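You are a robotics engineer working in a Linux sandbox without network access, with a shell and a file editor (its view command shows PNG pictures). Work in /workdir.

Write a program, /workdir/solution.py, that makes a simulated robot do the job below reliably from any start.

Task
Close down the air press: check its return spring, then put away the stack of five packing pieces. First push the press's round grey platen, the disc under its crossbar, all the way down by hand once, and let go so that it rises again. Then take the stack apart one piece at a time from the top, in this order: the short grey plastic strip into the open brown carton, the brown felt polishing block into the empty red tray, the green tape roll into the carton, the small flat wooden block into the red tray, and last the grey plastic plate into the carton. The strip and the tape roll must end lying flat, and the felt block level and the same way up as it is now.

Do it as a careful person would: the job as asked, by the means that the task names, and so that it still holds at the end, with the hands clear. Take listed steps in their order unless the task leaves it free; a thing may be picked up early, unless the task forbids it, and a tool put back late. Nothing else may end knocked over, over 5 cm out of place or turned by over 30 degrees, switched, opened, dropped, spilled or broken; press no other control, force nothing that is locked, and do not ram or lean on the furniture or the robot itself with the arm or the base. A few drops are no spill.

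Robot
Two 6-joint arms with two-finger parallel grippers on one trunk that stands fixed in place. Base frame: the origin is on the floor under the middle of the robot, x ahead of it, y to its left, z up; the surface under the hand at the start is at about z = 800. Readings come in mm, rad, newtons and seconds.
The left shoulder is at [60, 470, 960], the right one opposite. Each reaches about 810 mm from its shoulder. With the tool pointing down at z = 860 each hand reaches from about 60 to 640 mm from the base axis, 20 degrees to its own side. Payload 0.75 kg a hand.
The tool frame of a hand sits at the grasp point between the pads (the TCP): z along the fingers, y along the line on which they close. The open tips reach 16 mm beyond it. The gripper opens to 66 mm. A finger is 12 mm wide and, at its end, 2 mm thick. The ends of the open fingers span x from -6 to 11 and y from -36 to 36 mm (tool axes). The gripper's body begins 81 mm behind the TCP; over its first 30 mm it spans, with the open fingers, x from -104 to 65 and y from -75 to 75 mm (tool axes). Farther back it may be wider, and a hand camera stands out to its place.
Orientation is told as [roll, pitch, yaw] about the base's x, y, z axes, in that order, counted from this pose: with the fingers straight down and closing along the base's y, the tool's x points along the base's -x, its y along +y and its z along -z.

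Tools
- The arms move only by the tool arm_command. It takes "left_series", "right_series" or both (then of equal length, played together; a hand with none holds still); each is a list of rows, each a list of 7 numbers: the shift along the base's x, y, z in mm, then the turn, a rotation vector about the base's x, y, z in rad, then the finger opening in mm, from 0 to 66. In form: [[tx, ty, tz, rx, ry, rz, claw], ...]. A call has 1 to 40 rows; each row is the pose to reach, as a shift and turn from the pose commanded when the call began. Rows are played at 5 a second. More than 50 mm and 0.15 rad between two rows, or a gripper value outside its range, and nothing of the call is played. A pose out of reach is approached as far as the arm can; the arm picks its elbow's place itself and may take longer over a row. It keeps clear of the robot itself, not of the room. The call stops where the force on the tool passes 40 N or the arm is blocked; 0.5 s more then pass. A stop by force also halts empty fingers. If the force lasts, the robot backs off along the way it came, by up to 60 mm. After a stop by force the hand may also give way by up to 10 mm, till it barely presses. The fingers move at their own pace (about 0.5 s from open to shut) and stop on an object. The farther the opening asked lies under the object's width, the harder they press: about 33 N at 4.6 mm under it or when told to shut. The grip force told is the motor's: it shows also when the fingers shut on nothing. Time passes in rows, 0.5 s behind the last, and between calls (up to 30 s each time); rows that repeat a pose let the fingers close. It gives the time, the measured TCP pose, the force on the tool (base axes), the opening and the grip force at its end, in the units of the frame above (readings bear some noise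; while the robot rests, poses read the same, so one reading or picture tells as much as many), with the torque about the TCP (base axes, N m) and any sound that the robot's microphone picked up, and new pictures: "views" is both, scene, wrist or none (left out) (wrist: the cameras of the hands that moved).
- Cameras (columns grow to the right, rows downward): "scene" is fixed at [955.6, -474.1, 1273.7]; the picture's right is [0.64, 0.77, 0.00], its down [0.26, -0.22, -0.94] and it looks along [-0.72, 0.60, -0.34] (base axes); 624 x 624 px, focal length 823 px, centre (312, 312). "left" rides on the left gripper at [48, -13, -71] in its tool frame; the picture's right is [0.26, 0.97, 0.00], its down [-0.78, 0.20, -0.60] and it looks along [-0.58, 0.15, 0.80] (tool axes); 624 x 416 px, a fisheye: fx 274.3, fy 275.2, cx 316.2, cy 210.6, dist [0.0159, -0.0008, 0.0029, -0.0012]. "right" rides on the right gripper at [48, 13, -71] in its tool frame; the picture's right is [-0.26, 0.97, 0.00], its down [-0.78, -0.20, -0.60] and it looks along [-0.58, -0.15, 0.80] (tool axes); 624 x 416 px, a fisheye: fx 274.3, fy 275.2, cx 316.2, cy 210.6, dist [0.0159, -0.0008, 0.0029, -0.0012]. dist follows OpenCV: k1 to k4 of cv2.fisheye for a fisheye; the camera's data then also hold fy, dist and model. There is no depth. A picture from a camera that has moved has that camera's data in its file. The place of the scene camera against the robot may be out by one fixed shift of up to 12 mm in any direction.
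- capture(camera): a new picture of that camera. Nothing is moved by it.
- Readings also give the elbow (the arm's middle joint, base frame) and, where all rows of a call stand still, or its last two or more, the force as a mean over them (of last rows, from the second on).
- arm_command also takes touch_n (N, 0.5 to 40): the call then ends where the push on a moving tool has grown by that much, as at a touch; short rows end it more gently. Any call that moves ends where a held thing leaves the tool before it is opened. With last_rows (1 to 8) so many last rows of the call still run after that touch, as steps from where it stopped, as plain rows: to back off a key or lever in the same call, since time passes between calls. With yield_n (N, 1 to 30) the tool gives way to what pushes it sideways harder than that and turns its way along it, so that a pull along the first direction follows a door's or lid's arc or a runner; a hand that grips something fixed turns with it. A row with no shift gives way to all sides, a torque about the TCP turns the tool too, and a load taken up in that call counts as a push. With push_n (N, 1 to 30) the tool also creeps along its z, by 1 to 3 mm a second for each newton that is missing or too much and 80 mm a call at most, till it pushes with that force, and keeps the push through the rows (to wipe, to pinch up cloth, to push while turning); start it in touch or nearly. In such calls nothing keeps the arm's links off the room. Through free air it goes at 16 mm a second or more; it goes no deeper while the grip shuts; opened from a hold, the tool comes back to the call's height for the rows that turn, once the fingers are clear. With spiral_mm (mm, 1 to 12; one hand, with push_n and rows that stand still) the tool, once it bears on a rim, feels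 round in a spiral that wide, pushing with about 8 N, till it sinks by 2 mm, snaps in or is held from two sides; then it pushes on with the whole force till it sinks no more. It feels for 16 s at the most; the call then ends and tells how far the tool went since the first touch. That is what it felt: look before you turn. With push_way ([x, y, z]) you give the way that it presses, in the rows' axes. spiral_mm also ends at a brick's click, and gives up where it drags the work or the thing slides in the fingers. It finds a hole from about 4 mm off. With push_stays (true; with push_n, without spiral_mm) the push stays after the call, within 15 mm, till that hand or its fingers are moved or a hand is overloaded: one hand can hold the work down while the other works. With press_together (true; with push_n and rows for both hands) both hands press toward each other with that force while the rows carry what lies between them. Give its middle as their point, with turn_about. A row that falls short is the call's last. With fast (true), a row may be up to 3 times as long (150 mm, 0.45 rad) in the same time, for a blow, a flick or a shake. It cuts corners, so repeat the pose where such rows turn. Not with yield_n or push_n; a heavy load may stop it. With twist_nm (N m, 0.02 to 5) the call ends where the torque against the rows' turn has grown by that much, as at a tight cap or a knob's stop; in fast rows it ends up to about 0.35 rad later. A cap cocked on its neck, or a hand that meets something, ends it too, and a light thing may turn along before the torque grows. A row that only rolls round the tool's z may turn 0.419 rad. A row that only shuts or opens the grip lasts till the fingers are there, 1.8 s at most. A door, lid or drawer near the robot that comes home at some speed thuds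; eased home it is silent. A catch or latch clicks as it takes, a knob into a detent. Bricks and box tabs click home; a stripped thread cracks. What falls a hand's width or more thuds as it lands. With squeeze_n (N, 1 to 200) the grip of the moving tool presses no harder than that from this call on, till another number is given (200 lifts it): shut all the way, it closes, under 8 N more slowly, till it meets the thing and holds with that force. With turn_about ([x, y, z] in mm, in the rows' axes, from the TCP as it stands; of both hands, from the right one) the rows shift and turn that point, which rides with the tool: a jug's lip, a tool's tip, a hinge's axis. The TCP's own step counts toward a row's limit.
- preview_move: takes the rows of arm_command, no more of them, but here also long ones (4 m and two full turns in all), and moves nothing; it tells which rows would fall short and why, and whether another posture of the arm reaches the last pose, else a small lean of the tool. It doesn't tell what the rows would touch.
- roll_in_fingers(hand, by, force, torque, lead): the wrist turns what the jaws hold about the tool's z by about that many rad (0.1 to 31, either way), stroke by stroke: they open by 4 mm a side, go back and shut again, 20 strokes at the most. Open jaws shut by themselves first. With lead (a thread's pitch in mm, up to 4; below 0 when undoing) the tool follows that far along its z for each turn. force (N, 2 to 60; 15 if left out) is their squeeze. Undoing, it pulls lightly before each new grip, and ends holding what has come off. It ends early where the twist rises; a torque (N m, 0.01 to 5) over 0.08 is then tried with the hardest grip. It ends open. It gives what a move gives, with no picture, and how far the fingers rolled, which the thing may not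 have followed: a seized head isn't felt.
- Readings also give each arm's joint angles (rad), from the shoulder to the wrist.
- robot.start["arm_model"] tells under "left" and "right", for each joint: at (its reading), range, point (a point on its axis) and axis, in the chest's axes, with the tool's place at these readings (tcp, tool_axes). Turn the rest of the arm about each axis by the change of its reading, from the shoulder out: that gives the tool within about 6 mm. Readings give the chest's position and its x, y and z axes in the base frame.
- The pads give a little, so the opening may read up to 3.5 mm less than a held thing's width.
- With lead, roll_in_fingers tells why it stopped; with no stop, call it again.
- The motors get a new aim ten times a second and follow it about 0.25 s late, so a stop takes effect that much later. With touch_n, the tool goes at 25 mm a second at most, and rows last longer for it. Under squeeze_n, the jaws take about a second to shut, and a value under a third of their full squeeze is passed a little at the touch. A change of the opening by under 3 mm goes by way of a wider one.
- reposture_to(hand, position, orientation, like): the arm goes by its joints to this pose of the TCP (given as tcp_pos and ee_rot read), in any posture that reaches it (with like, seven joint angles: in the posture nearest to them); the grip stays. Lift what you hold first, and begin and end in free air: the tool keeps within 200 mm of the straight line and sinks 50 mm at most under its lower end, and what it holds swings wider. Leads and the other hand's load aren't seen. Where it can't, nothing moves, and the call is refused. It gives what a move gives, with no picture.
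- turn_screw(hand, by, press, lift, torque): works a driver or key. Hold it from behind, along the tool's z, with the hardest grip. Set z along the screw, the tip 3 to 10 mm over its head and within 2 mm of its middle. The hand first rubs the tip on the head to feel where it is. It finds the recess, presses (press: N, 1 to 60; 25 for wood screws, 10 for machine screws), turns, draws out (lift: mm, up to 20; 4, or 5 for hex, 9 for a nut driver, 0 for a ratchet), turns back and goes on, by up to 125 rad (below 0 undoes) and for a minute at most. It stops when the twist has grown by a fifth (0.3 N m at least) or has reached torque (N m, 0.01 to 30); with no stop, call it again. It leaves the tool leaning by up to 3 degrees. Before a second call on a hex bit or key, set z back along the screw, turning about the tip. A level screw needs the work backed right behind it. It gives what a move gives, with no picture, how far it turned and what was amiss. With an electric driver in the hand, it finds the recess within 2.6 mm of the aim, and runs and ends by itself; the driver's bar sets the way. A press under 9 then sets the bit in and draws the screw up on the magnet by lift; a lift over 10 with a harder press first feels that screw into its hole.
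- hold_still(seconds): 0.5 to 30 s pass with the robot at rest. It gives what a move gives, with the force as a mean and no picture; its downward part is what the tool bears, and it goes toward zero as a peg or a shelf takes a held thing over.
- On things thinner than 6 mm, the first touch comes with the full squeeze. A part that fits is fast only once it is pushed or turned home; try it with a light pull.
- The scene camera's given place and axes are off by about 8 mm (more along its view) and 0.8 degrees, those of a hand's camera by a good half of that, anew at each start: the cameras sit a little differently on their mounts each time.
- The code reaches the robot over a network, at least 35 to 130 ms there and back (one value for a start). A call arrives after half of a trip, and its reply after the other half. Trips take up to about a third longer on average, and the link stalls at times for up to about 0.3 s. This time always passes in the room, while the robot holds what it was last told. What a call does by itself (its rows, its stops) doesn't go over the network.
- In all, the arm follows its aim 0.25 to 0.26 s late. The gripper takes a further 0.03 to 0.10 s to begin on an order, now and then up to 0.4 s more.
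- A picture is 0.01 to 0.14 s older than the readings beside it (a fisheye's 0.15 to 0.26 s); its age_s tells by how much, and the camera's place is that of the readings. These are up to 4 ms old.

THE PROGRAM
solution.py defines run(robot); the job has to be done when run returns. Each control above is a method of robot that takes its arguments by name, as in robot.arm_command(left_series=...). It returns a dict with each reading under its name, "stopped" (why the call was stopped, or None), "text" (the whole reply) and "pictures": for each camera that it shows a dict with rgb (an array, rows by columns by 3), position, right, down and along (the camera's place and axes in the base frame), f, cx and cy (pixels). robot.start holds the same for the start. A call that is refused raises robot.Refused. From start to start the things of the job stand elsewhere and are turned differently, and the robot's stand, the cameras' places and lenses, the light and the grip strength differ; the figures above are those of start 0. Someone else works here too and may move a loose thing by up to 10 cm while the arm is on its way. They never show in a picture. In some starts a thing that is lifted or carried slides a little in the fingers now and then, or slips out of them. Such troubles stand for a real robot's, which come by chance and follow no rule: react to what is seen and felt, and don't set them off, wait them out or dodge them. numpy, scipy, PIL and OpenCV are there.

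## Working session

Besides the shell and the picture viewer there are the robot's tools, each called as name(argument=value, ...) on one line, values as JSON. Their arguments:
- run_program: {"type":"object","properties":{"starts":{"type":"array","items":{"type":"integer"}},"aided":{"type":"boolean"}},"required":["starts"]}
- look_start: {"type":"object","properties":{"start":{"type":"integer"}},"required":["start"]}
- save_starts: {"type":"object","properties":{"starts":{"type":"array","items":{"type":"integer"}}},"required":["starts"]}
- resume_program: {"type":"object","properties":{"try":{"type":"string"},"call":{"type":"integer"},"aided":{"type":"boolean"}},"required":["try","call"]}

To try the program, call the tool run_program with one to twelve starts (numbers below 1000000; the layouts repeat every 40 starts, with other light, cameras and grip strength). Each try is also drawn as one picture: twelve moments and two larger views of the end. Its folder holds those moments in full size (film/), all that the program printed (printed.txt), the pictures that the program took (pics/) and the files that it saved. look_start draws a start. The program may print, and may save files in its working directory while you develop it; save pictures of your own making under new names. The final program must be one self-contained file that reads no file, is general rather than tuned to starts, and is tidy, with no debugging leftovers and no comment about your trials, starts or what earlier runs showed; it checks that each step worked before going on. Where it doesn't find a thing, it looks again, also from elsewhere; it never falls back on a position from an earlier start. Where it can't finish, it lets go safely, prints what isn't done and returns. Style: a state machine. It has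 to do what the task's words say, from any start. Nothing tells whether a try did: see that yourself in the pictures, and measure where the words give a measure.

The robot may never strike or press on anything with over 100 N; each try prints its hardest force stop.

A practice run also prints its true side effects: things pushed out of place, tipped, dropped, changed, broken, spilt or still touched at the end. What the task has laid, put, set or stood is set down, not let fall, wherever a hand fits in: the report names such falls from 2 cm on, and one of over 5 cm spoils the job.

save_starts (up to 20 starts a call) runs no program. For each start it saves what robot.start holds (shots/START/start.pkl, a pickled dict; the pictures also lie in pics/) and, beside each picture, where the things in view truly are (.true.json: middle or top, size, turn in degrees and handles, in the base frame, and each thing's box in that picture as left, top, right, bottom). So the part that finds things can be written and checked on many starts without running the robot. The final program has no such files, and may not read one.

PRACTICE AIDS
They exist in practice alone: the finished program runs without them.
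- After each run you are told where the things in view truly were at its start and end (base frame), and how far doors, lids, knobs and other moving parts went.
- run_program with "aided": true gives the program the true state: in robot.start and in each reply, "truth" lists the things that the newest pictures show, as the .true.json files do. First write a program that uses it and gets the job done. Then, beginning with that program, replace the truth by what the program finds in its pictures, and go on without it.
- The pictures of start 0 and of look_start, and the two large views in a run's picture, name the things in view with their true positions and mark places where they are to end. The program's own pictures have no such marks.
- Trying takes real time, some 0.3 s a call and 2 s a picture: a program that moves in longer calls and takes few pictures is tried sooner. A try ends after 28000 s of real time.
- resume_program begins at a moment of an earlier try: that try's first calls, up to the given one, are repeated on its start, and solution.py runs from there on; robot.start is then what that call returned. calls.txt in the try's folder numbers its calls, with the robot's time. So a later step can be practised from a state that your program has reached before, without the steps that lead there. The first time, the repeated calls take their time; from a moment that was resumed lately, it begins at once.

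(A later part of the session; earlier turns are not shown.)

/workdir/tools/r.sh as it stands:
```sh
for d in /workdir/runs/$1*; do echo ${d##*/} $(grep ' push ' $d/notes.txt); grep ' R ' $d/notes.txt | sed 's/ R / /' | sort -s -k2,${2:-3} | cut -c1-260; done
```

run_program(starts=[123,132,108,139], aided=true)

```text
start 123: the program ran to its end; ended at 519 s after 269 calls; force stops 90, the hardest at 52 N; side effects: none; picture: runs/050_start123/film.png
truly, at the start (base frame, mm): press platen middle [701.0, -93.0, 946.0], slid to -0.0 (shut 0.0, open 70.0); short grey plastic strip middle [410.0, -80.0, 882.0], turned -90.0 degrees; coaster carton middle [466.0, 76.0, 822.0], turned -171.0 degrees; felt polishing block middle [410.0, -80.0, 858.0], turned -90.0 degrees; red parts tray middle [349.0, -269.0, 816.0], turned 163.0 degrees; insulating tape middle [410.0, -80.0, 832.0], turned -90.0 degrees; wooden packing piece middle [410.0, -80.0, 819.0], turned -90.0 degrees; grey plastic plate middle [410.0, -80.0, 807.0], turned -90.0 degrees; clamp pad middle [577.0, -184.0, 830.0], slid to -0.0 (shut 0.0, open 30.0); pine blank middle [622.0, 197.0, 834.0], turned -88.0 degrees
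truly, at the end (base frame, mm): press platen middle [701.0, -93.0, 946.0], slid to -0.0 (shut 0.0, open 70.0); short grey plastic strip middle [410.0, -80.0, 882.0], turned -90.0 degrees; coaster carton middle [466.0, 76.0, 822.0], turned -171.0 degrees; felt polishing block middle [410.0, -80.0, 858.0], turned -90.0 degrees; red parts tray middle [349.0, -269.0, 816.0], turned 163.0 degrees; insulating tape middle [410.0, -80.0, 832.0], turned -90.0 degrees; wooden packing piece middle [410.0, -80.0, 819.0], turned -90.0 degrees; grey plastic plate middle [410.0, -80.0, 807.0], turned -90.0 degrees; clamp pad middle [577.0, -184.0, 830.0], slid to -0.0 (shut 0.0, open 30.0); grooved pine coaster middle [719.0, -214.0, 864.0], turned -90.0 degrees; pine blank middle [622.0, 197.0, 834.0], turned -88.0 degrees; pine blank middle [621.0, 197.0, 822.0], turned -88.0 degrees; pine blank middle [622.0, 197.0, 810.0], turned -90.0 degrees; blue glue dauber middle [740.0, 195.0, 826.0], turned -80.0 degrees; transfer pusher middle [731.0, -319.0, 873.0], slid to -0.0 (shut 0.0, open 122.0); black suction head middle [703.0, -345.0, 885.0], turned -90.0 degrees
truly, parts that move: press platen slides from 0 (shut) to 70 (open) mm: -0 at the start, -0 to 67.5 on the way, -0 at the end; clamp pad slides from 0 (shut) to 30 (open) mm: -0 at the start, -0 to -0 on the way, -0 at the end; fittings drawer slides from 0 (shut) to 340 (open) mm: 0 at the start, 0 to 0 on the way, 0 at the end; transfer pusher slides from 0 (shut) to 122 (open) mm: -0 at the start, -0 to -0 on the way, -0 at the end
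261 Not done: the strip is not laid in the carton; the felt block is not laid in the red tray; the tape roll is no

start 132: the program ran to its end; ended at 577 s after 302 calls; force stops 113, the hardest at 53 N; side effects: none; picture: runs/050_start132/film.png
truly, at the start (base frame, mm): press platen middle [701.0, -93.0, 946.0], slid to -0.0 (shut 0.0, open 70.0); short grey plastic strip middle [410.0, -80.0, 882.0], turned -90.0 degrees; coaster carton middle [431.0, 130.0, 822.0], turned 83.0 degrees; felt polishing block middle [410.0, -80.0, 858.0], turned -90.0 degrees; red parts tray middle [378.0, -245.0, 816.0], turned -113.0 degrees; insulating tape middle [410.0, -80.0, 832.0], turned -90.0 degrees; wooden packing piece middle [410.0, -80.0, 819.0], turned -90.0 degrees; grey plastic plate middle [410.0, -80.0, 807.0], turned -90.0 degrees; clamp pad middle [577.0, -184.0, 830.0], slid to -0.0 (shut 0.0, open 30.0)
truly, at the end (base frame, mm): press platen middle [701.0, -93.0, 946.0], slid to -0.0 (shut 0.0, open 70.0); short grey plastic strip middle [410.0, -80.0, 882.0], turned -90.0 degrees; coaster carton middle [431.0, 130.0, 822.0], turned 83.0 degrees; felt polishing block middle [410.0, -80.0, 858.0], turned -90.0 degrees; red parts tray middle [378.0, -245.0, 816.0], turned -113.0 degrees; insulating tape middle [410.0, -80.0, 832.0], turned -90.0 degrees; wooden packing piece middle [410.0, -80.0, 819.0], turned -90.0 degrees; grey plastic plate middle [410.0, -80.0, 807.0], turned -90.0 degrees; clamp pad middle [577.0, -184.0, 830.0], slid to -0.0 (shut 0.0, open 30.0); grooved pine coaster middle [719.0, -215.0, 864.0], turned -90.0 degrees; pine blank middle [622.0, 197.0, 834.0], turned -88.0 degrees; pine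 blank middle [621.0, 197.0, 822.0], turned -88.0 degrees; pine blank middle [622.0, 197.0, 810.0], turned -90.0 degrees; blue glue dauber middle [740.0, 195.0, 826.0], turned -80.0 degrees; transfer pusher middle [731.0, -319.0, 873.0], slid to -0.0 (shut 0.0, open 122.0); black suction head middle [703.0, -345.0, 885.0], turned -90.0 degrees
truly, parts that move: press platen slides from 0 (shut) to 70 (open) mm: -0 at the start, -0 to 68.2 on the way, -0 at the end; clamp pad slides from 0 (shut) to 30 (open) mm: -0 at the start, -0 to -0 on the way, -0 at the end; fittings drawer slides from 0 (shut) to 340 (open) mm: 0 at the start, 0 to 0 on the way, 0 at the end; transfer pusher slides from 0 (shut) to 122 (open) mm: -0 at the start, -0 to -0 on the way, -0 at the end
296 Not done: the strip is not laid in the carton; the felt block is not laid in the red tray; the tape roll is no

start 108: the program ran to its end; ended at 613 s after 265 calls; force stops 40, the hardest at 45 N; side effects: none; picture: runs/050_start108/film.png
truly, at the start (base frame, mm): press platen middle [701.0, -93.0, 946.0], slid to -0.0 (shut 0.0, open 70.0); short grey plastic strip middle [410.0, -80.0, 882.0], turned -90.0 degrees; coaster carton middle [437.0, 65.0, 822.0], turned -52.0 degrees; felt polishing block middle [410.0, -80.0, 858.0], turned -90.0 degrees; red parts tray middle [373.0, -236.0, 816.0], turned -80.0 degrees; insulating tape middle [410.0, -80.0, 832.0], turned -90.0 degrees; wooden packing piece middle [410.0, -80.0, 819.0], turned -90.0 degrees; grey plastic plate middle [410.0, -80.0, 807.0], turned -90.0 degrees; clamp pad middle [577.0, -184.0, 830.0], slid to -0.0 (shut 0.0, open 30.0)
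truly, at the end (base frame, mm): press platen middle [701.0, -93.0, 946.0], slid to -0.0 (shut 0.0, open 70.0); short grey plastic strip middle [410.0, -80.0, 882.0], turned -90.0 degrees; coaster carton middle [437.0, 65.0, 822.0], turned -52.0 degrees; felt polishing block middle [410.0, -80.0, 858.0], turned -90.0 degrees; red parts tray middle [373.0, -236.0, 816.0], turned -80.0 degrees; insulating tape middle [410.0, -80.0, 832.0], turned -90.0 degrees; wooden packing piece middle [410.0, -80.0, 819.0], turned -90.0 degrees; grey plastic plate middle [410.0, -80.0, 807.0], turned -90.0 degrees; clamp pad middle [577.0, -184.0, 830.0], slid to -0.0 (shut 0.0, open 30.0); grooved pine coaster middle [719.0, -215.0, 864.0], turned -90.0 degrees; pine blank middle [622.0, 197.0, 834.0], turned -88.0 degrees; pine blank middle [621.0, 197.0, 822.0], turned -88.0 degrees; pine blank middle [622.0, 197.0, 810.0], turned -90.0 degrees; blue glue dauber middle [740.0, 195.0, 826.0], turned -80.0 degrees; transfer pusher middle [731.0, -319.0, 873.0], slid to -0.0 (shut 0.0, open 122.0); black suction head middle [703.0, -345.0, 885.0], turned -90.0 degrees
truly, parts that move: press platen slides from 0 (shut) to 70 (open) mm: -0 at the start, -0 to 70 on the way, -0 at the end; clamp pad slides from 0 (shut) to 30 (open) mm: -0 at the start, -0 to -0 on the way, -0 at the end; fittings drawer slides from 0 (shut) to 340 (open) mm: 0 at the start, 0 to 0 on the way, 0 at the end; transfer pusher slides from 0 (shut) to 122 (open) mm: -0 at the start, -0 to -0 on the way, -0 at the end
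244 Not done: the strip is not laid in the carton; the felt block is not laid in the red tray; the tape roll is no

start 139: the program ran to its end; ended at 539 s after 265 calls; force stops 21, the hardest at 40 N; side effects: none; picture: runs/050_start139/film.png
truly, at the start (base frame, mm): press platen middle [751.0, -193.0, 946.0], slid to -0.0 (shut 0.0, open 70.0); short grey plastic strip middle [460.0, -180.0, 882.0], turned -90.0 degrees; coaster carton middle [496.0, -3.0, 822.0], turned -35.0 degrees; felt polishing block middle [460.0, -180.0, 858.0], turned -90.0 degrees; red parts tray middle [377.0, -316.0, 816.0], turned -168.0 degrees; insulating tape middle [460.0, -180.0, 832.0], turned -90.0 degrees; wooden packing piece middle [460.0, -180.0, 819.0], turned -90.0 degrees; grey plastic plate middle [460.0, -180.0, 807.0], turned -90.0 degrees; grooved pine coaster middle [655.0, 505.0, 806.0], turned -82.0 degrees; cork pad middle [665.0, 365.0, 811.0], turned -90.0 degrees; cork pad middle [666.0, 363.0, 808.0], turned -93.0 degrees; cork pad middle [666.0, 366.0, 805.0], turned -88.0 degrees; green cork tray middle [665.0, 365.0, 809.0], turned -90.0 degrees; clamp pad middle [627.0, -284.0, 830.0], slid to -0.0 (shut 0.0, open 30.0); grooved pine coaster middle [650.0, 640.0, 806.0], turned -96.0 degrees
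truly, at the end (base frame, mm): press platen middle [751.0, -193.0, 946.0], slid to -0.0 (shut 0.0, open 70.0); short grey plastic strip middle [460.0, -180.0, 882.0], turned -90.0 degrees; coaster carton middle [496.0, -3.0, 822.0], turned -35.0 degrees; felt polishing block middle [460.0, -180.0, 858.0], turned -90.0 degrees; red parts tray middle [377.0, -316.0, 816.0], turned -168.0 degrees; insulating tape middle [460.0, -180.0, 832.0], turned -90.0 degrees; wooden packing piece middle [460.0, -180.0, 819.0], turned -90.0 degrees; grey plastic plate middle [460.0, -180.0, 807.0], turned -90.0 degrees; grooved pine coaster middle [769.0, -315.0, 864.0], turned -90.0 degrees; clamp pad middle [627.0, -284.0, 830.0], slid to -0.0 (shut 0.0, open 30.0); pine blank middle [672.0, 97.0, 834.0], turned -88.0 degrees; pine blank middle [671.0, 97.0, 822.0], turned -88.0 degrees; pine blank middle [672.0, 97.0, 810.0], turned -90.0 degrees; blue glue dauber middle [790.0, 95.0, 826.0], turned -80.0 degrees; transfer pusher middle [781.0, -419.0, 873.0], slid to -0.0 (shut 0.0, open 122.0); black suction head middle [753.0, -445.0, 885.0], turned -90.0 degrees
truly, parts that move: press platen slides from 0 (shut) to 70 (open) mm: -0 at the start, -0 to 70 on the way, -0 at the end; clamp pad slides from 0 (shut) to 30 (open) mm: -0 at the start, -0 to -0 on the way, -0 at the end; fittings drawer slides from 0 (shut) to 340 (open) mm: 0 at the start, 0 to 0 on the way, 0 at the end; tools drawer slides from 0 (shut) to 340 (open) mm: 0 at the start, 0 to 0 on the way, 0 at the end; transfer pusher slides from 0 (shut) to 122 (open) mm: -0 at the start, -0 to -0 on the way, -0 at the end
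245 Not done: the strip is not laid in the carton; the felt block is not laid in the red tray; the tape roll is no
```

```bash
cd /workdir; sh tools/r.sh 050 | cut -c1-220
```

```text
050_start108 28 push right -9.1 [ -1. -9.6 25.3 -27.8 49.3 4.1 30.1]
40 0.16 12 31@25 F3,28|X2/8g@25|X5/5@27|69@25 F-1,32T [70.0] W0 
85 0.16 12 29@24 F1,26|X3/5@25|73@31 F6,31 [66.1] W0 FAIL
132 0.16 12 35@25 F1,24|X5/5T@27 [58.7] W0 
168 0.16 12 34@25 F-5,24|69@26 F9,28T [70.0] W1 
211 0.16 12 30@24 F-12,28|X3/8g@25|X5/5@26|65@26 F-18,34|X4/5@22|X4/5@24|X5/5T@32 [59.2] W0 FAIL
241 0.16 12 37@25 F-4,23|X3/8g@33 [11.5] W0 FAIL
51 0.16 18 30@26 F-10,27|X4/4@26|68@27 F-5,30 [70.0] W0 
98 0.16 18 32@25 F-17,27|67@26 F2,29T [67.9] W0 
140 0.16 18 32@25 F19,27|X4/4T@27 [54.8] W0 
175 0.16 18 32@26 F23,26|70@26 F-3,26T [70.0] W0 
219 0.16 18 25@24 F5,30|64@28 F-1,34 [61.9] W0 FAIL
66 0.16 5.7 35@24 F-1,26|X3/9@28|X5/9@27|X4/8@26|69@32 F-8,30 [62.5] W0 FAIL
108 0.16 5.7 42@25 F21,23|X3/7g@27|X3/8@28|67@30 F-14,30 [63.8] W0 FAIL
147 0.16 5.7 39@25 F-9,23|X8/8T@29 [60.1] W0 
188 0.16 5.7 X5/9@24|36@26 F25,23|X4/8g@26|X9/9@27|X6/8@28|X4/5g@27|X9/9T@33 [57.2] W0 FAIL
230 0.16 5.7 38@26 F-5,22|X9/9T@27 [58.1] W0 
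75 0.22 12 34@27 F3,25|X5/5T@32 [61.4] W0 FAIL
119 0.22 12 33@24 F-5,27|X5/5@27|72@30 F-5,37T [67.2] W0 FAIL
157 0.22 12 34@28 F-3,28|X3/5@33 [-0.0] W0 FAIL
194 0.22 12 X4/4@37 [-0.0] W0 FAIL
234 0.22 12 X4/4@33 [-0.0] W0 FAIL
050_start123 29 push right -1.7 [ -1. 1.9 28. -27.3 17.2 20.8 30.4]
62 0.16 12 X4/4@27|X4/4@28|63@30 F-13,28|X4/5@25|X5/5@30|X3/4@30|X5/5@29|X4/4@28|X5/5@29|X5/5@29|X5/5@28|X5/5@28|X3/5@30|X4/4@29|67@29 F-11,30T [67.5] W0 
141 0.16 12 40@30 F-5,23|X3/8g@30|X3/4@30|60@29 F-11,25|X3/7g@29|X5/5T@29 [61.8] W0 
90 0.16 18 30@30 F-7,24|66@30 F-8,29|X3/7g@29|X4/4@30|X4/4@29|X3/4@29|X4/4@29|X4/4@30|X3/4@30|X4/4@29|X3/4@29|X4/4@28|X4/4T@28 [59.0] W0 
154 0.16 18 33@29 F-23,25|X3/8g@29|X4/4@29|X4/4@29|X4/4T@30 [60.5] W0 
106 0.16 5.7 38@29 F-17,24|X7/8@29|X7/7@28|X7/7@27|X5/7@29|X7/7T@29 [61.1] W0 
173 0.16 5.7 40@29 F0,20|X4/8g@29|X3/8@29|57@29 F-13,26|X4/7@27|X4/7@28|X5/7@29|X7/7T@29 [61.1] W0 
128 0.22 12 31@29 F-26,26|X5/5@30|X4/4@29|X4/4@29|X5/5@29|X5/5@29|X5/5@30|X4/4@28|X4/4T@30 [54.5] W0 
258 0.22 12 X4/4@29|46@30 F-17,27|X2/7g@29|X4/5@31|X4/5@30|X5/5@30|X3/5@31|X5/5@29|X4/5@29|X5/5@29|X4/5@29|X4/5@30|X5/5@28|X4/5@30|X5/5@29|X4/4@30|X4/5@29|X4/5@30|X3/4@29|X5/5@28|X4/5@30|X4/5@29|X5/5@29|X4/5@30|X5/5@28|X
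050_start132 28 push right -3.9 [ -1. 2.9 28. -26.6 20.4 15.1 30.2]
55 0.16 12 42@30 F10,22|X3/7g@30|X3/4@29|59@31 F-27,30|X5/5@27|X4/5@29|50@30 F-24,31|X2/7g@30|X4/5@30|X4/5@29|X3/5@28|X3/5@28|68@31 F0,31T [68.2] W0 
211 0.16 12 24@27 F24,27|X3/5@26|X4/5@27|X3/5@27|X5/5@29|X5/5T@31 [56.1] W0 
105 0.16 18 26@26 F-29,28|X3/8g@28|X4/4@29|X3/4@30|X4/4@30|X4/4@30|X3/4@30|X4/4@29|X4/4@30|X4/4@31|X4/4@29|X4/4@28|X4/4@32|X3/4@29|X4/4@31|X4/4@30|X4/4@29|X4/4@29|X4/4@29|X3/4@28|X4/4@29|X4/4@30|X4/4T@31 [59.5] W0 
293 0.16 18 38@29 F-12,26|X3/8g@32|X3/3@30|X3/3@32|X4/4@29|X3/3@29|64@31 F-13,33|X4/5@21|X3/4@26|X4/4@28|X4/4@28|X4/4@29|X4/4@29|X2/4@26|X4/4@31|X4/4@29|X4/6g@29|X4/4@30|X4/4@29|X4/6g@29|X4/4@30|X4/4@31|X4/7g@29|X4/4@31|
185 0.16 5.7 44@29 F12,24|X3/7g@30|X4/8@30|X4/8@28|50@29 F-19,30|X3/8@30|X5/8@29|X5/8@28|X3/9@29|X7/9@29|X4/8@29|X8/9@32|X6/8@32|X3/8@31|X5/9@29|X7/9@32|X3/8@31|X6/8@29|X4/8@29|X4/9@28|X5/9@28|X5/8@30|X3/8@30|X7/9@30|X8/
193 0.22 12 33@27 F-21,26|X5/5@34 [56.1] W0 FAIL
050_start139 28 push right 0.6 [ -1. -4.7 27.1 -22.8 15.9 22.7 37.8]
38 0.16 12 34@29 F-22,24|X3/8g@29|X5/5@27|71@28 F1,27T [70.0] W0 
73 0.16 12 36@29 F-7,23|70@28 F-3,24T [70.0] W0 
117 0.16 12 34@27 F-16,23|69@27 F-8,27T [70.0] W1 
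164 0.16 12 36@28 F-19,25|X4/4T@28 [62.5] W0 
216 0.16 12 32@26 F-20,25|71@28 F-7,28T [70.0] W0 
49 0.16 18 30@27 F-26,26|67@28 F11,29T [67.2] W0 
82 0.16 18 32@29 F-24,25|69@29 F-21,29T [69.7] W0 
128 0.16 18 35@28 F-1,25|X4/8g@28|X4/4@28|X4/7g@27|70@28 F-11,26T [70.0] W0 
187 0.16 18 39@29 F-6,22|X3/8g@29|X4/4@28|X3/7g@29|X3/3@28|X3/7g@28|X5/7g@30|X3/3@28|X4/7g@28|X4/8g@28|49@29 F-23,26|70@28 F-10,28T [70.0] W0 
225 0.16 18 32@26 F-9,22|70@28 F10,27T [70.0] W0 
58 0.16 5.7 39@27 F-8,21|70@28 F-4,25T [69.8] W1 
92 0.16 5.7 40@28 F-13,23|70@28 F-13,25T [70.0] W0 
138 0.16 5.7 26@27 F-29,26|26@32 F4,18 [25.9] W0 FAIL
197 0.16 5.7 39@27 F-4,21|71@27 F-7,28T [70.0] W0 
236 0.16 5.7 30@28 F-23,26|X4/9@28|71@28 F-16,30T [70.0] W0 
65 0.22 12 38@27 F-12,23|71@28 F-13,28T [70.0] W0 
104 0.22 12 31@28 F0,26|70@27 F-17,27T [70.0] W0 
152 0.22 12 36@28 F-13,23|X4/8g@29|X3/4@28|67@27 F-5,25T [67.0] W0 
205 0.22 12 36@26 F-3,23|70@27 F11,26T [70.0] W0 
245 0.22 12 34@28 F-16,24|71@27 F1,28T [70.0] W0 
```

```bash
cd /workdir; for r in 050_start108 050_start123 050_start132 048_start68 048_start83 048_start92; do echo $r; n=$(wc -l < runs/$r/calls.txt); python tools/t24.py $r right -1 30 240 2>/dev/null | grep -v " X " | awk '{d=substr($2,2)+0; if (d>55) print}' | cut -c1-170; done
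```

```text
050_start108
38 d69.0 b0.30 F-1,32 [-12.9  25.2] tilt50 tipF [-31.  -8.  62.] axial -142  [(-3.5, 4, 0), (-2.1, 4, 1), (1.3, 4, 7)] [ 27. -10. -76.]
49 d68.4 b0.31 F-5,30 [-11.8  26.7] tilt51 tipF [-26. -13.  55.] axial -314  [(-2.1, 4, 0), (-0.9, 4, 1), (0.2, 4, 7)] [ 26. -12. -76.]
66 d69.5 b0.30 F-8,30 [-18.1  32. ] tilt48 tipF [-8. -4. 31.] axial 22  [(-0.7, 4, 1), (-0.4, 4, 6), (-0.4, 4, 7)] [ 25. -13. -70.]
85 d72.5 b0.32 F6,31 [-17.8  31.4] tilt48 tipF [-0. -0. 29.] axial -857  [(-2.8, 4, 5), (-2.8, 4, 7), (-2.4, 2, 7)] [ 21. -13. -73.]
96 d67.0 b0.30 F2,29 [-13.7  26.2] tilt50 tipF [-24.  -0.  50.] axial -224  [(-2.7, 4, 0), (-1.3, 4, 1), (2.0, 4, 3)] [ 27. -11. -74.]
108 d67.1 b0.32 F-14,30 [-16.4  29.8] tilt49 tipF [-21.  -6.  30.] axial -829  [(-0.9, 4, 1), (-0.8, 4, 0), (0.7, 4, 6)] [ 26. -12. -70.]
119 d72.5 b0.36 F-5,37 [-16.6  29.8] tilt49 tipF [-16.  -6.  35.] axial -1021  [(-3.3, 4, 7), (-3.2, 4, 6), (-2.9, 4, 5)] [ 21. -10. -74.]
165 d68.9 b0.29 F9,28 [-12.6  25.7] tilt50 tipF [-20.   2.  50.] axial -206  [(-2.9, 4, 0), (-1.5, 4, 1), (1.1, 4, 5)] [ 26. -11. -76.]
173 d69.8 b0.29 F-3,26 [-13.2  26. ] tilt50 tipF [-29.  -7.  53.] axial -377  [(-2.4, 4, 0), (-1.5, 4, 1), (-0.2, 4, 7)] [ 26. -11. -76.]
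205 d64.8 b0.30 F-18,34 [-12.8  25.8] tilt50 tipF [-25. -14.  47.] axial -502  [(-2.7, 4, 0), (-0.7, 4, 1), (2.2, 0, 0)] [ 29. -11. -73.]
219 d64.4 b0.30 F-1,34 [-15.9  28.4] tilt49 tipF [-17.   0.  39.] axial -715  [(-2.1, 4, 0), (-1.3, 4, 1), (1.6, 0, 0)] [ 29. -12. -69.]
050_start123
36 d62.7 b0.34 F-13,28 [-0.7 29.7] tilt46 tipF [-11.  -6.  30.] axial -939  [(2.4, 4, 0), (3.8, 4, 5), (4.8, 0, 0)] [ 29.  -1. -76.]
60 d66.9 b0.34 F-11,30 [-1.7 28.9] tilt46 tipF [-13.  -5.  34.] axial -997  [(0.8, 4, 5), (2.0, 4, 0), (4.1, 0, 0)] [ 26.  -1. -79.]
67 d65.8 b0.34 F-8,29 [-5.5 30.2] tilt45 tipF [-7. -1. 28.] axial -761  [(0.9, 4, 5), (3.3, 4, 0), (4.1, 4, 6)] [ 26.  -2. -75.]
136 d60.1 b0.34 F-11,25 [-3.4 29. ] tilt46 tipF [-6. -1. 24.] axial -798  [(2.3, 4, 0), (3.7, 0, 0), (5.2, 4, 5)] [ 30.  -1. -73.]
163 d57.4 b0.32 F-13,26 [-1.  29.2] tilt46 tipF [-17.  -8.  35.] axial -824  [(2.4, 4, 0), (4.3, 0, 0), (5.0, 6, 5)] [ 33.  -1. -73.]
050_start132
36 d58.6 b0.31 F-27,30 [-0.8 30.6] tilt48 tipF [-29. -17.  40.] axial -1269  [(3.3, 4, 0), (4.6, 0, 0), (5.8, 4, 5)] [ 31.  -3. -74.]
53 d68.0 b0.32 F0,31 [-4.5 30.6] tilt46 tipF [-12. -11.  48.] axial -807  [(-1.2, 4, 5), (2.2, 4, 6), (3.0, 4, 0)] [ 24.  -4. -77.]
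230 d64.3 b0.30 F-13,33 [ 0.6 31. ] tilt48 tipF [-24. -15.  52.] axial -1008  [(2.5, 4, 5), (3.3, 4, 0), (5.1, 6, 5)] [ 28.  -4. -78.]
048_start68
46 d65.4 b0.29 F2,33 [-14.3  27.9] tilt50 tipF [-19.  -8.  50.] axial -500  [(-0.3, 4, 0), (1.0, 4, 1), (2.1, 4, 6)] [ 28. -13. -72.]
55 d69.6 b0.32 F-14,32 [-17.1  36.6] tilt49 tipF [-18. -12.  20.] axial -1402  [(-2.1, 2, 6), (-2.0, 2, 7), (-1.6, 4, 5)] [ 21. -18. -70.]
64 d67.9 b0.28 F-4,29 [-14.3  28.6] tilt50 tipF [-17. -12.  50.] axial -26  [(-0.2, 4, 7), (0.0, 4, 6), (0.5, 4, 5)] [ 26. -14. -73.]
113 d70.7 b0.29 F-3,33 [-16.9  33.5] tilt49 tipF [-11.  -8.  21.] axial -632  [(-2.1, 4, 6), (-1.8, 4, 5), (-1.6, 2, 7)] [ 22. -16. -71.]
125 d69.7 b0.33 F3,37 [-14.1  32.9] tilt50 tipF [ 2. -2. 16.] axial -316  [(-2.7, 4, 7), (-2.6, 4, 6), (-1.7, 4, 5)] [ 23. -15. -73.]
171 d70.7 b0.31 F-13,35 [-16.8  31.7] tilt49 tipF [-19. -12.  24.] axial -760  [(-2.1, 2, 7), (-2.0, 4, 6), (-2.0, 4, 7)] [ 22. -15. -72.]
206 d69.6 b0.32 F-11,33 [-16.5  35.4] tilt49 tipF [-20. -12.  24.] axial -1204  [(-1.8, 2, 6), (-1.8, 2, 7), (-1.8, 4, 6)] [ 21. -17. -71.]
222 d67.3 b0.30 F3,31 [-13.7  28.6] tilt50 tipF [-16.  -9.  53.] axial -39  [(-0.3, 4, 7), (-0.0, 4, 6), (0.1, 4, 5)] [ 25. -14. -74.]
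236 d66.3 b0.28 F-2,34 [-13.   26.9] tilt50 tipF [-18. -10.  47.] axial -505  [(-0.5, 4, 0), (0.6, 4, 1), (1.0, 4, 7)] [ 28. -14. -74.]
048_start83
53 d58.7 b0.30 F-19,28 [-2.7 32.7] tilt45 tipF [-11.  -9.  25.] axial -919  [(5.4, 4, 0), (6.4, 0, 0), (6.7, 6, 5)] [ 32.  -3. -71.]
65 d65.7 b0.29 F6,28 [-1.4 33.1] tilt45 tipF [ 4.  5. 31.] axial -401  [(3.3, 4, 5), (5.5, 4, 0), (6.4, 6, 5)] [ 28.  -5. -76.]
116 d70.1 b0.27 F-7,28 [-3.3 32.9] tilt45 tipF [-5. -3. 29.] axial -701  [(0.8, 4, 5), (4.0, 4, 6), (5.3, 4, 0)] [ 26.  -7. -78.]
124 d65.4 b0.26 F-28,30 [-4.4 31.5] tilt44 tipF [-23. -17.  34.] axial -1294  [(2.9, 4, 5), (4.6, 4, 0), (6.0, 4, 6)] [ 28.  -3. -74.]
142 d65.5 b0.27 F-20,29 [-2.3 34.4] tilt45 tipF [-11.  -9.  27.] axial -884  [(3.6, 4, 5), (6.7, 4, 0), (6.8, 4, 6)] [ 29.  -6. -75.]
162 d74.4 b0.28 F-21,29 [-3.4 67.1] tilt43 tipF [-31. -11.  22.] axial -1245  [(-1.8, 4, 5), (1.2, 2, 5), (2.5, 4, 6)] [ 23. -35. -73.]
178 d63.7 b0.29 F-19,30 [-4.5 30.6] tilt45 tipF [-16. -12.  34.] axial -977  [(3.6, 4, 5), (4.7, 4, 0), (5.8, 0, 0)] [ 29.  -4. -74.]
186 d68.6 b0.29 F-20,33 [-5.2 31.1] tilt44 tipF [-25. -16.  46.] axial -1073  [(0.3, 4, 5), (3.4, 4, 6), (4.5, 4, 0)] [ 25.  -3. -76.]
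048_start92
69 d70.7 b0.28 F-14,33 [-0.4 57.1] tilt45 tipF [-24.  -9.  25.] axial -728  [(-0.4, 4, 5), (2.9, 4, 6), (7.5, 2, 5)] [ 25. -25. -75.]
86 d71.3 b0.24 F-11,30 [-4.6 49.8] tilt44 tipF [-18.  -7.  21.] axial -638  [(-1.2, 4, 5), (3.6, 4, 6), (8.4, 9, 6)] [ 24. -21. -74.]
98 d63.8 b0.27 F-4,28 [ 0.  29.7] tilt46 tipF [-13.  -8.  45.] axial -884  [(1.7, 4, 0), (3.1, 4, 5), (4.3, 0, 0)] [ 28.  -1. -77.]
108 d65.6 b0.29 F0,30 [-1.4 28.3] tilt46 tipF [-16.  -8.  54.] axial -762  [(1.0, 4, 0), (1.1, 4, 5), (3.6, 0, 0)] [ 26.  -0. -78.]
132 d61.0 b0.26 F-26,28 [-1.7 30.8] tilt46 tipF [-19. -14.  31.] axial -1164  [(1.8, 4, 0), (4.2, 0, 0), (5.6, 4, 5)] [ 31.  -1. -73.]
143 d67.4 b0.28 F-8,29 [ 0.1 30.2] tilt46 tipF [-11.  -6.  39.] axial -888  [(0.9, 4, 5), (1.4, 4, 0), (4.2, 4, 6)] [ 26.  -1. -79.]
154 d67.4 b0.28 F-12,24 [-2.8 28.5] tilt46 tipF [-10.  -8.  31.] axial -957  [(1.0, 4, 5), (1.4, 4, 0), (3.3, 0, 0)] [ 26.  -3. -79.]
158 d62.4 b0.26 F12,32 [-1.9 25.7] tilt47 tipF [-10.  -4.  58.] axial -452  [(1.9, 4, 0), (3.1, 0, 0), (3.9, 4, 5)] [ 29.  -2. -78.]
175 d61.7 b0.25 F-24,32 [-2.4 28.4] tilt46 tipF [-28. -18.  45.] axial -1124  [(1.8, 4, 0), (3.2, 0, 0), (5.3, 6, 5)] [ 30.  -2. -75.]
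186 d69.1 b0.28 F-3,26 [-2.1 28.3] tilt47 tipF [-16. -10.  47.] axial -773  [(-0.1, 4, 5), (1.8, 4, 0), (3.2, 4, 6)] [ 25.  -4. -81.]
202 d59.6 b0.26 F4,29 [ 2.3 30.1] tilt47 tipF [-11.  -5.  47.] axial -519  [(1.4, 4, 0), (3.9, 6, 5), (4.3, 0, 0)] [ 32.  -0. -76.]
223 d72.1 b0.23 F5,31 [-3.  54.8] tilt44 tipF [-16.  -3.  27.] axial -487  [(-0.9, 4, 5), (3.1, 4, 6), (8.2, 2, 6)] [ 24. -23. -74.]
232 d66.1 b0.28 F-9,26 [-2.4 27.9] tilt47 tipF [-14.  -9.  41.] axial -654  [(1.4, 4, 0), (1.8, 4, 5), (3.0, 0, 0)] [ 27.  -3. -78.]
238 d63.5 b0.25 F-13,32 [-1.4 26.9] tilt47 tipF [-22. -13.  51.] axial -916  [(1.4, 4, 0), (2.9, 0, 0), (3.8, 4, 5)] [ 29.  -1. -78.]
```

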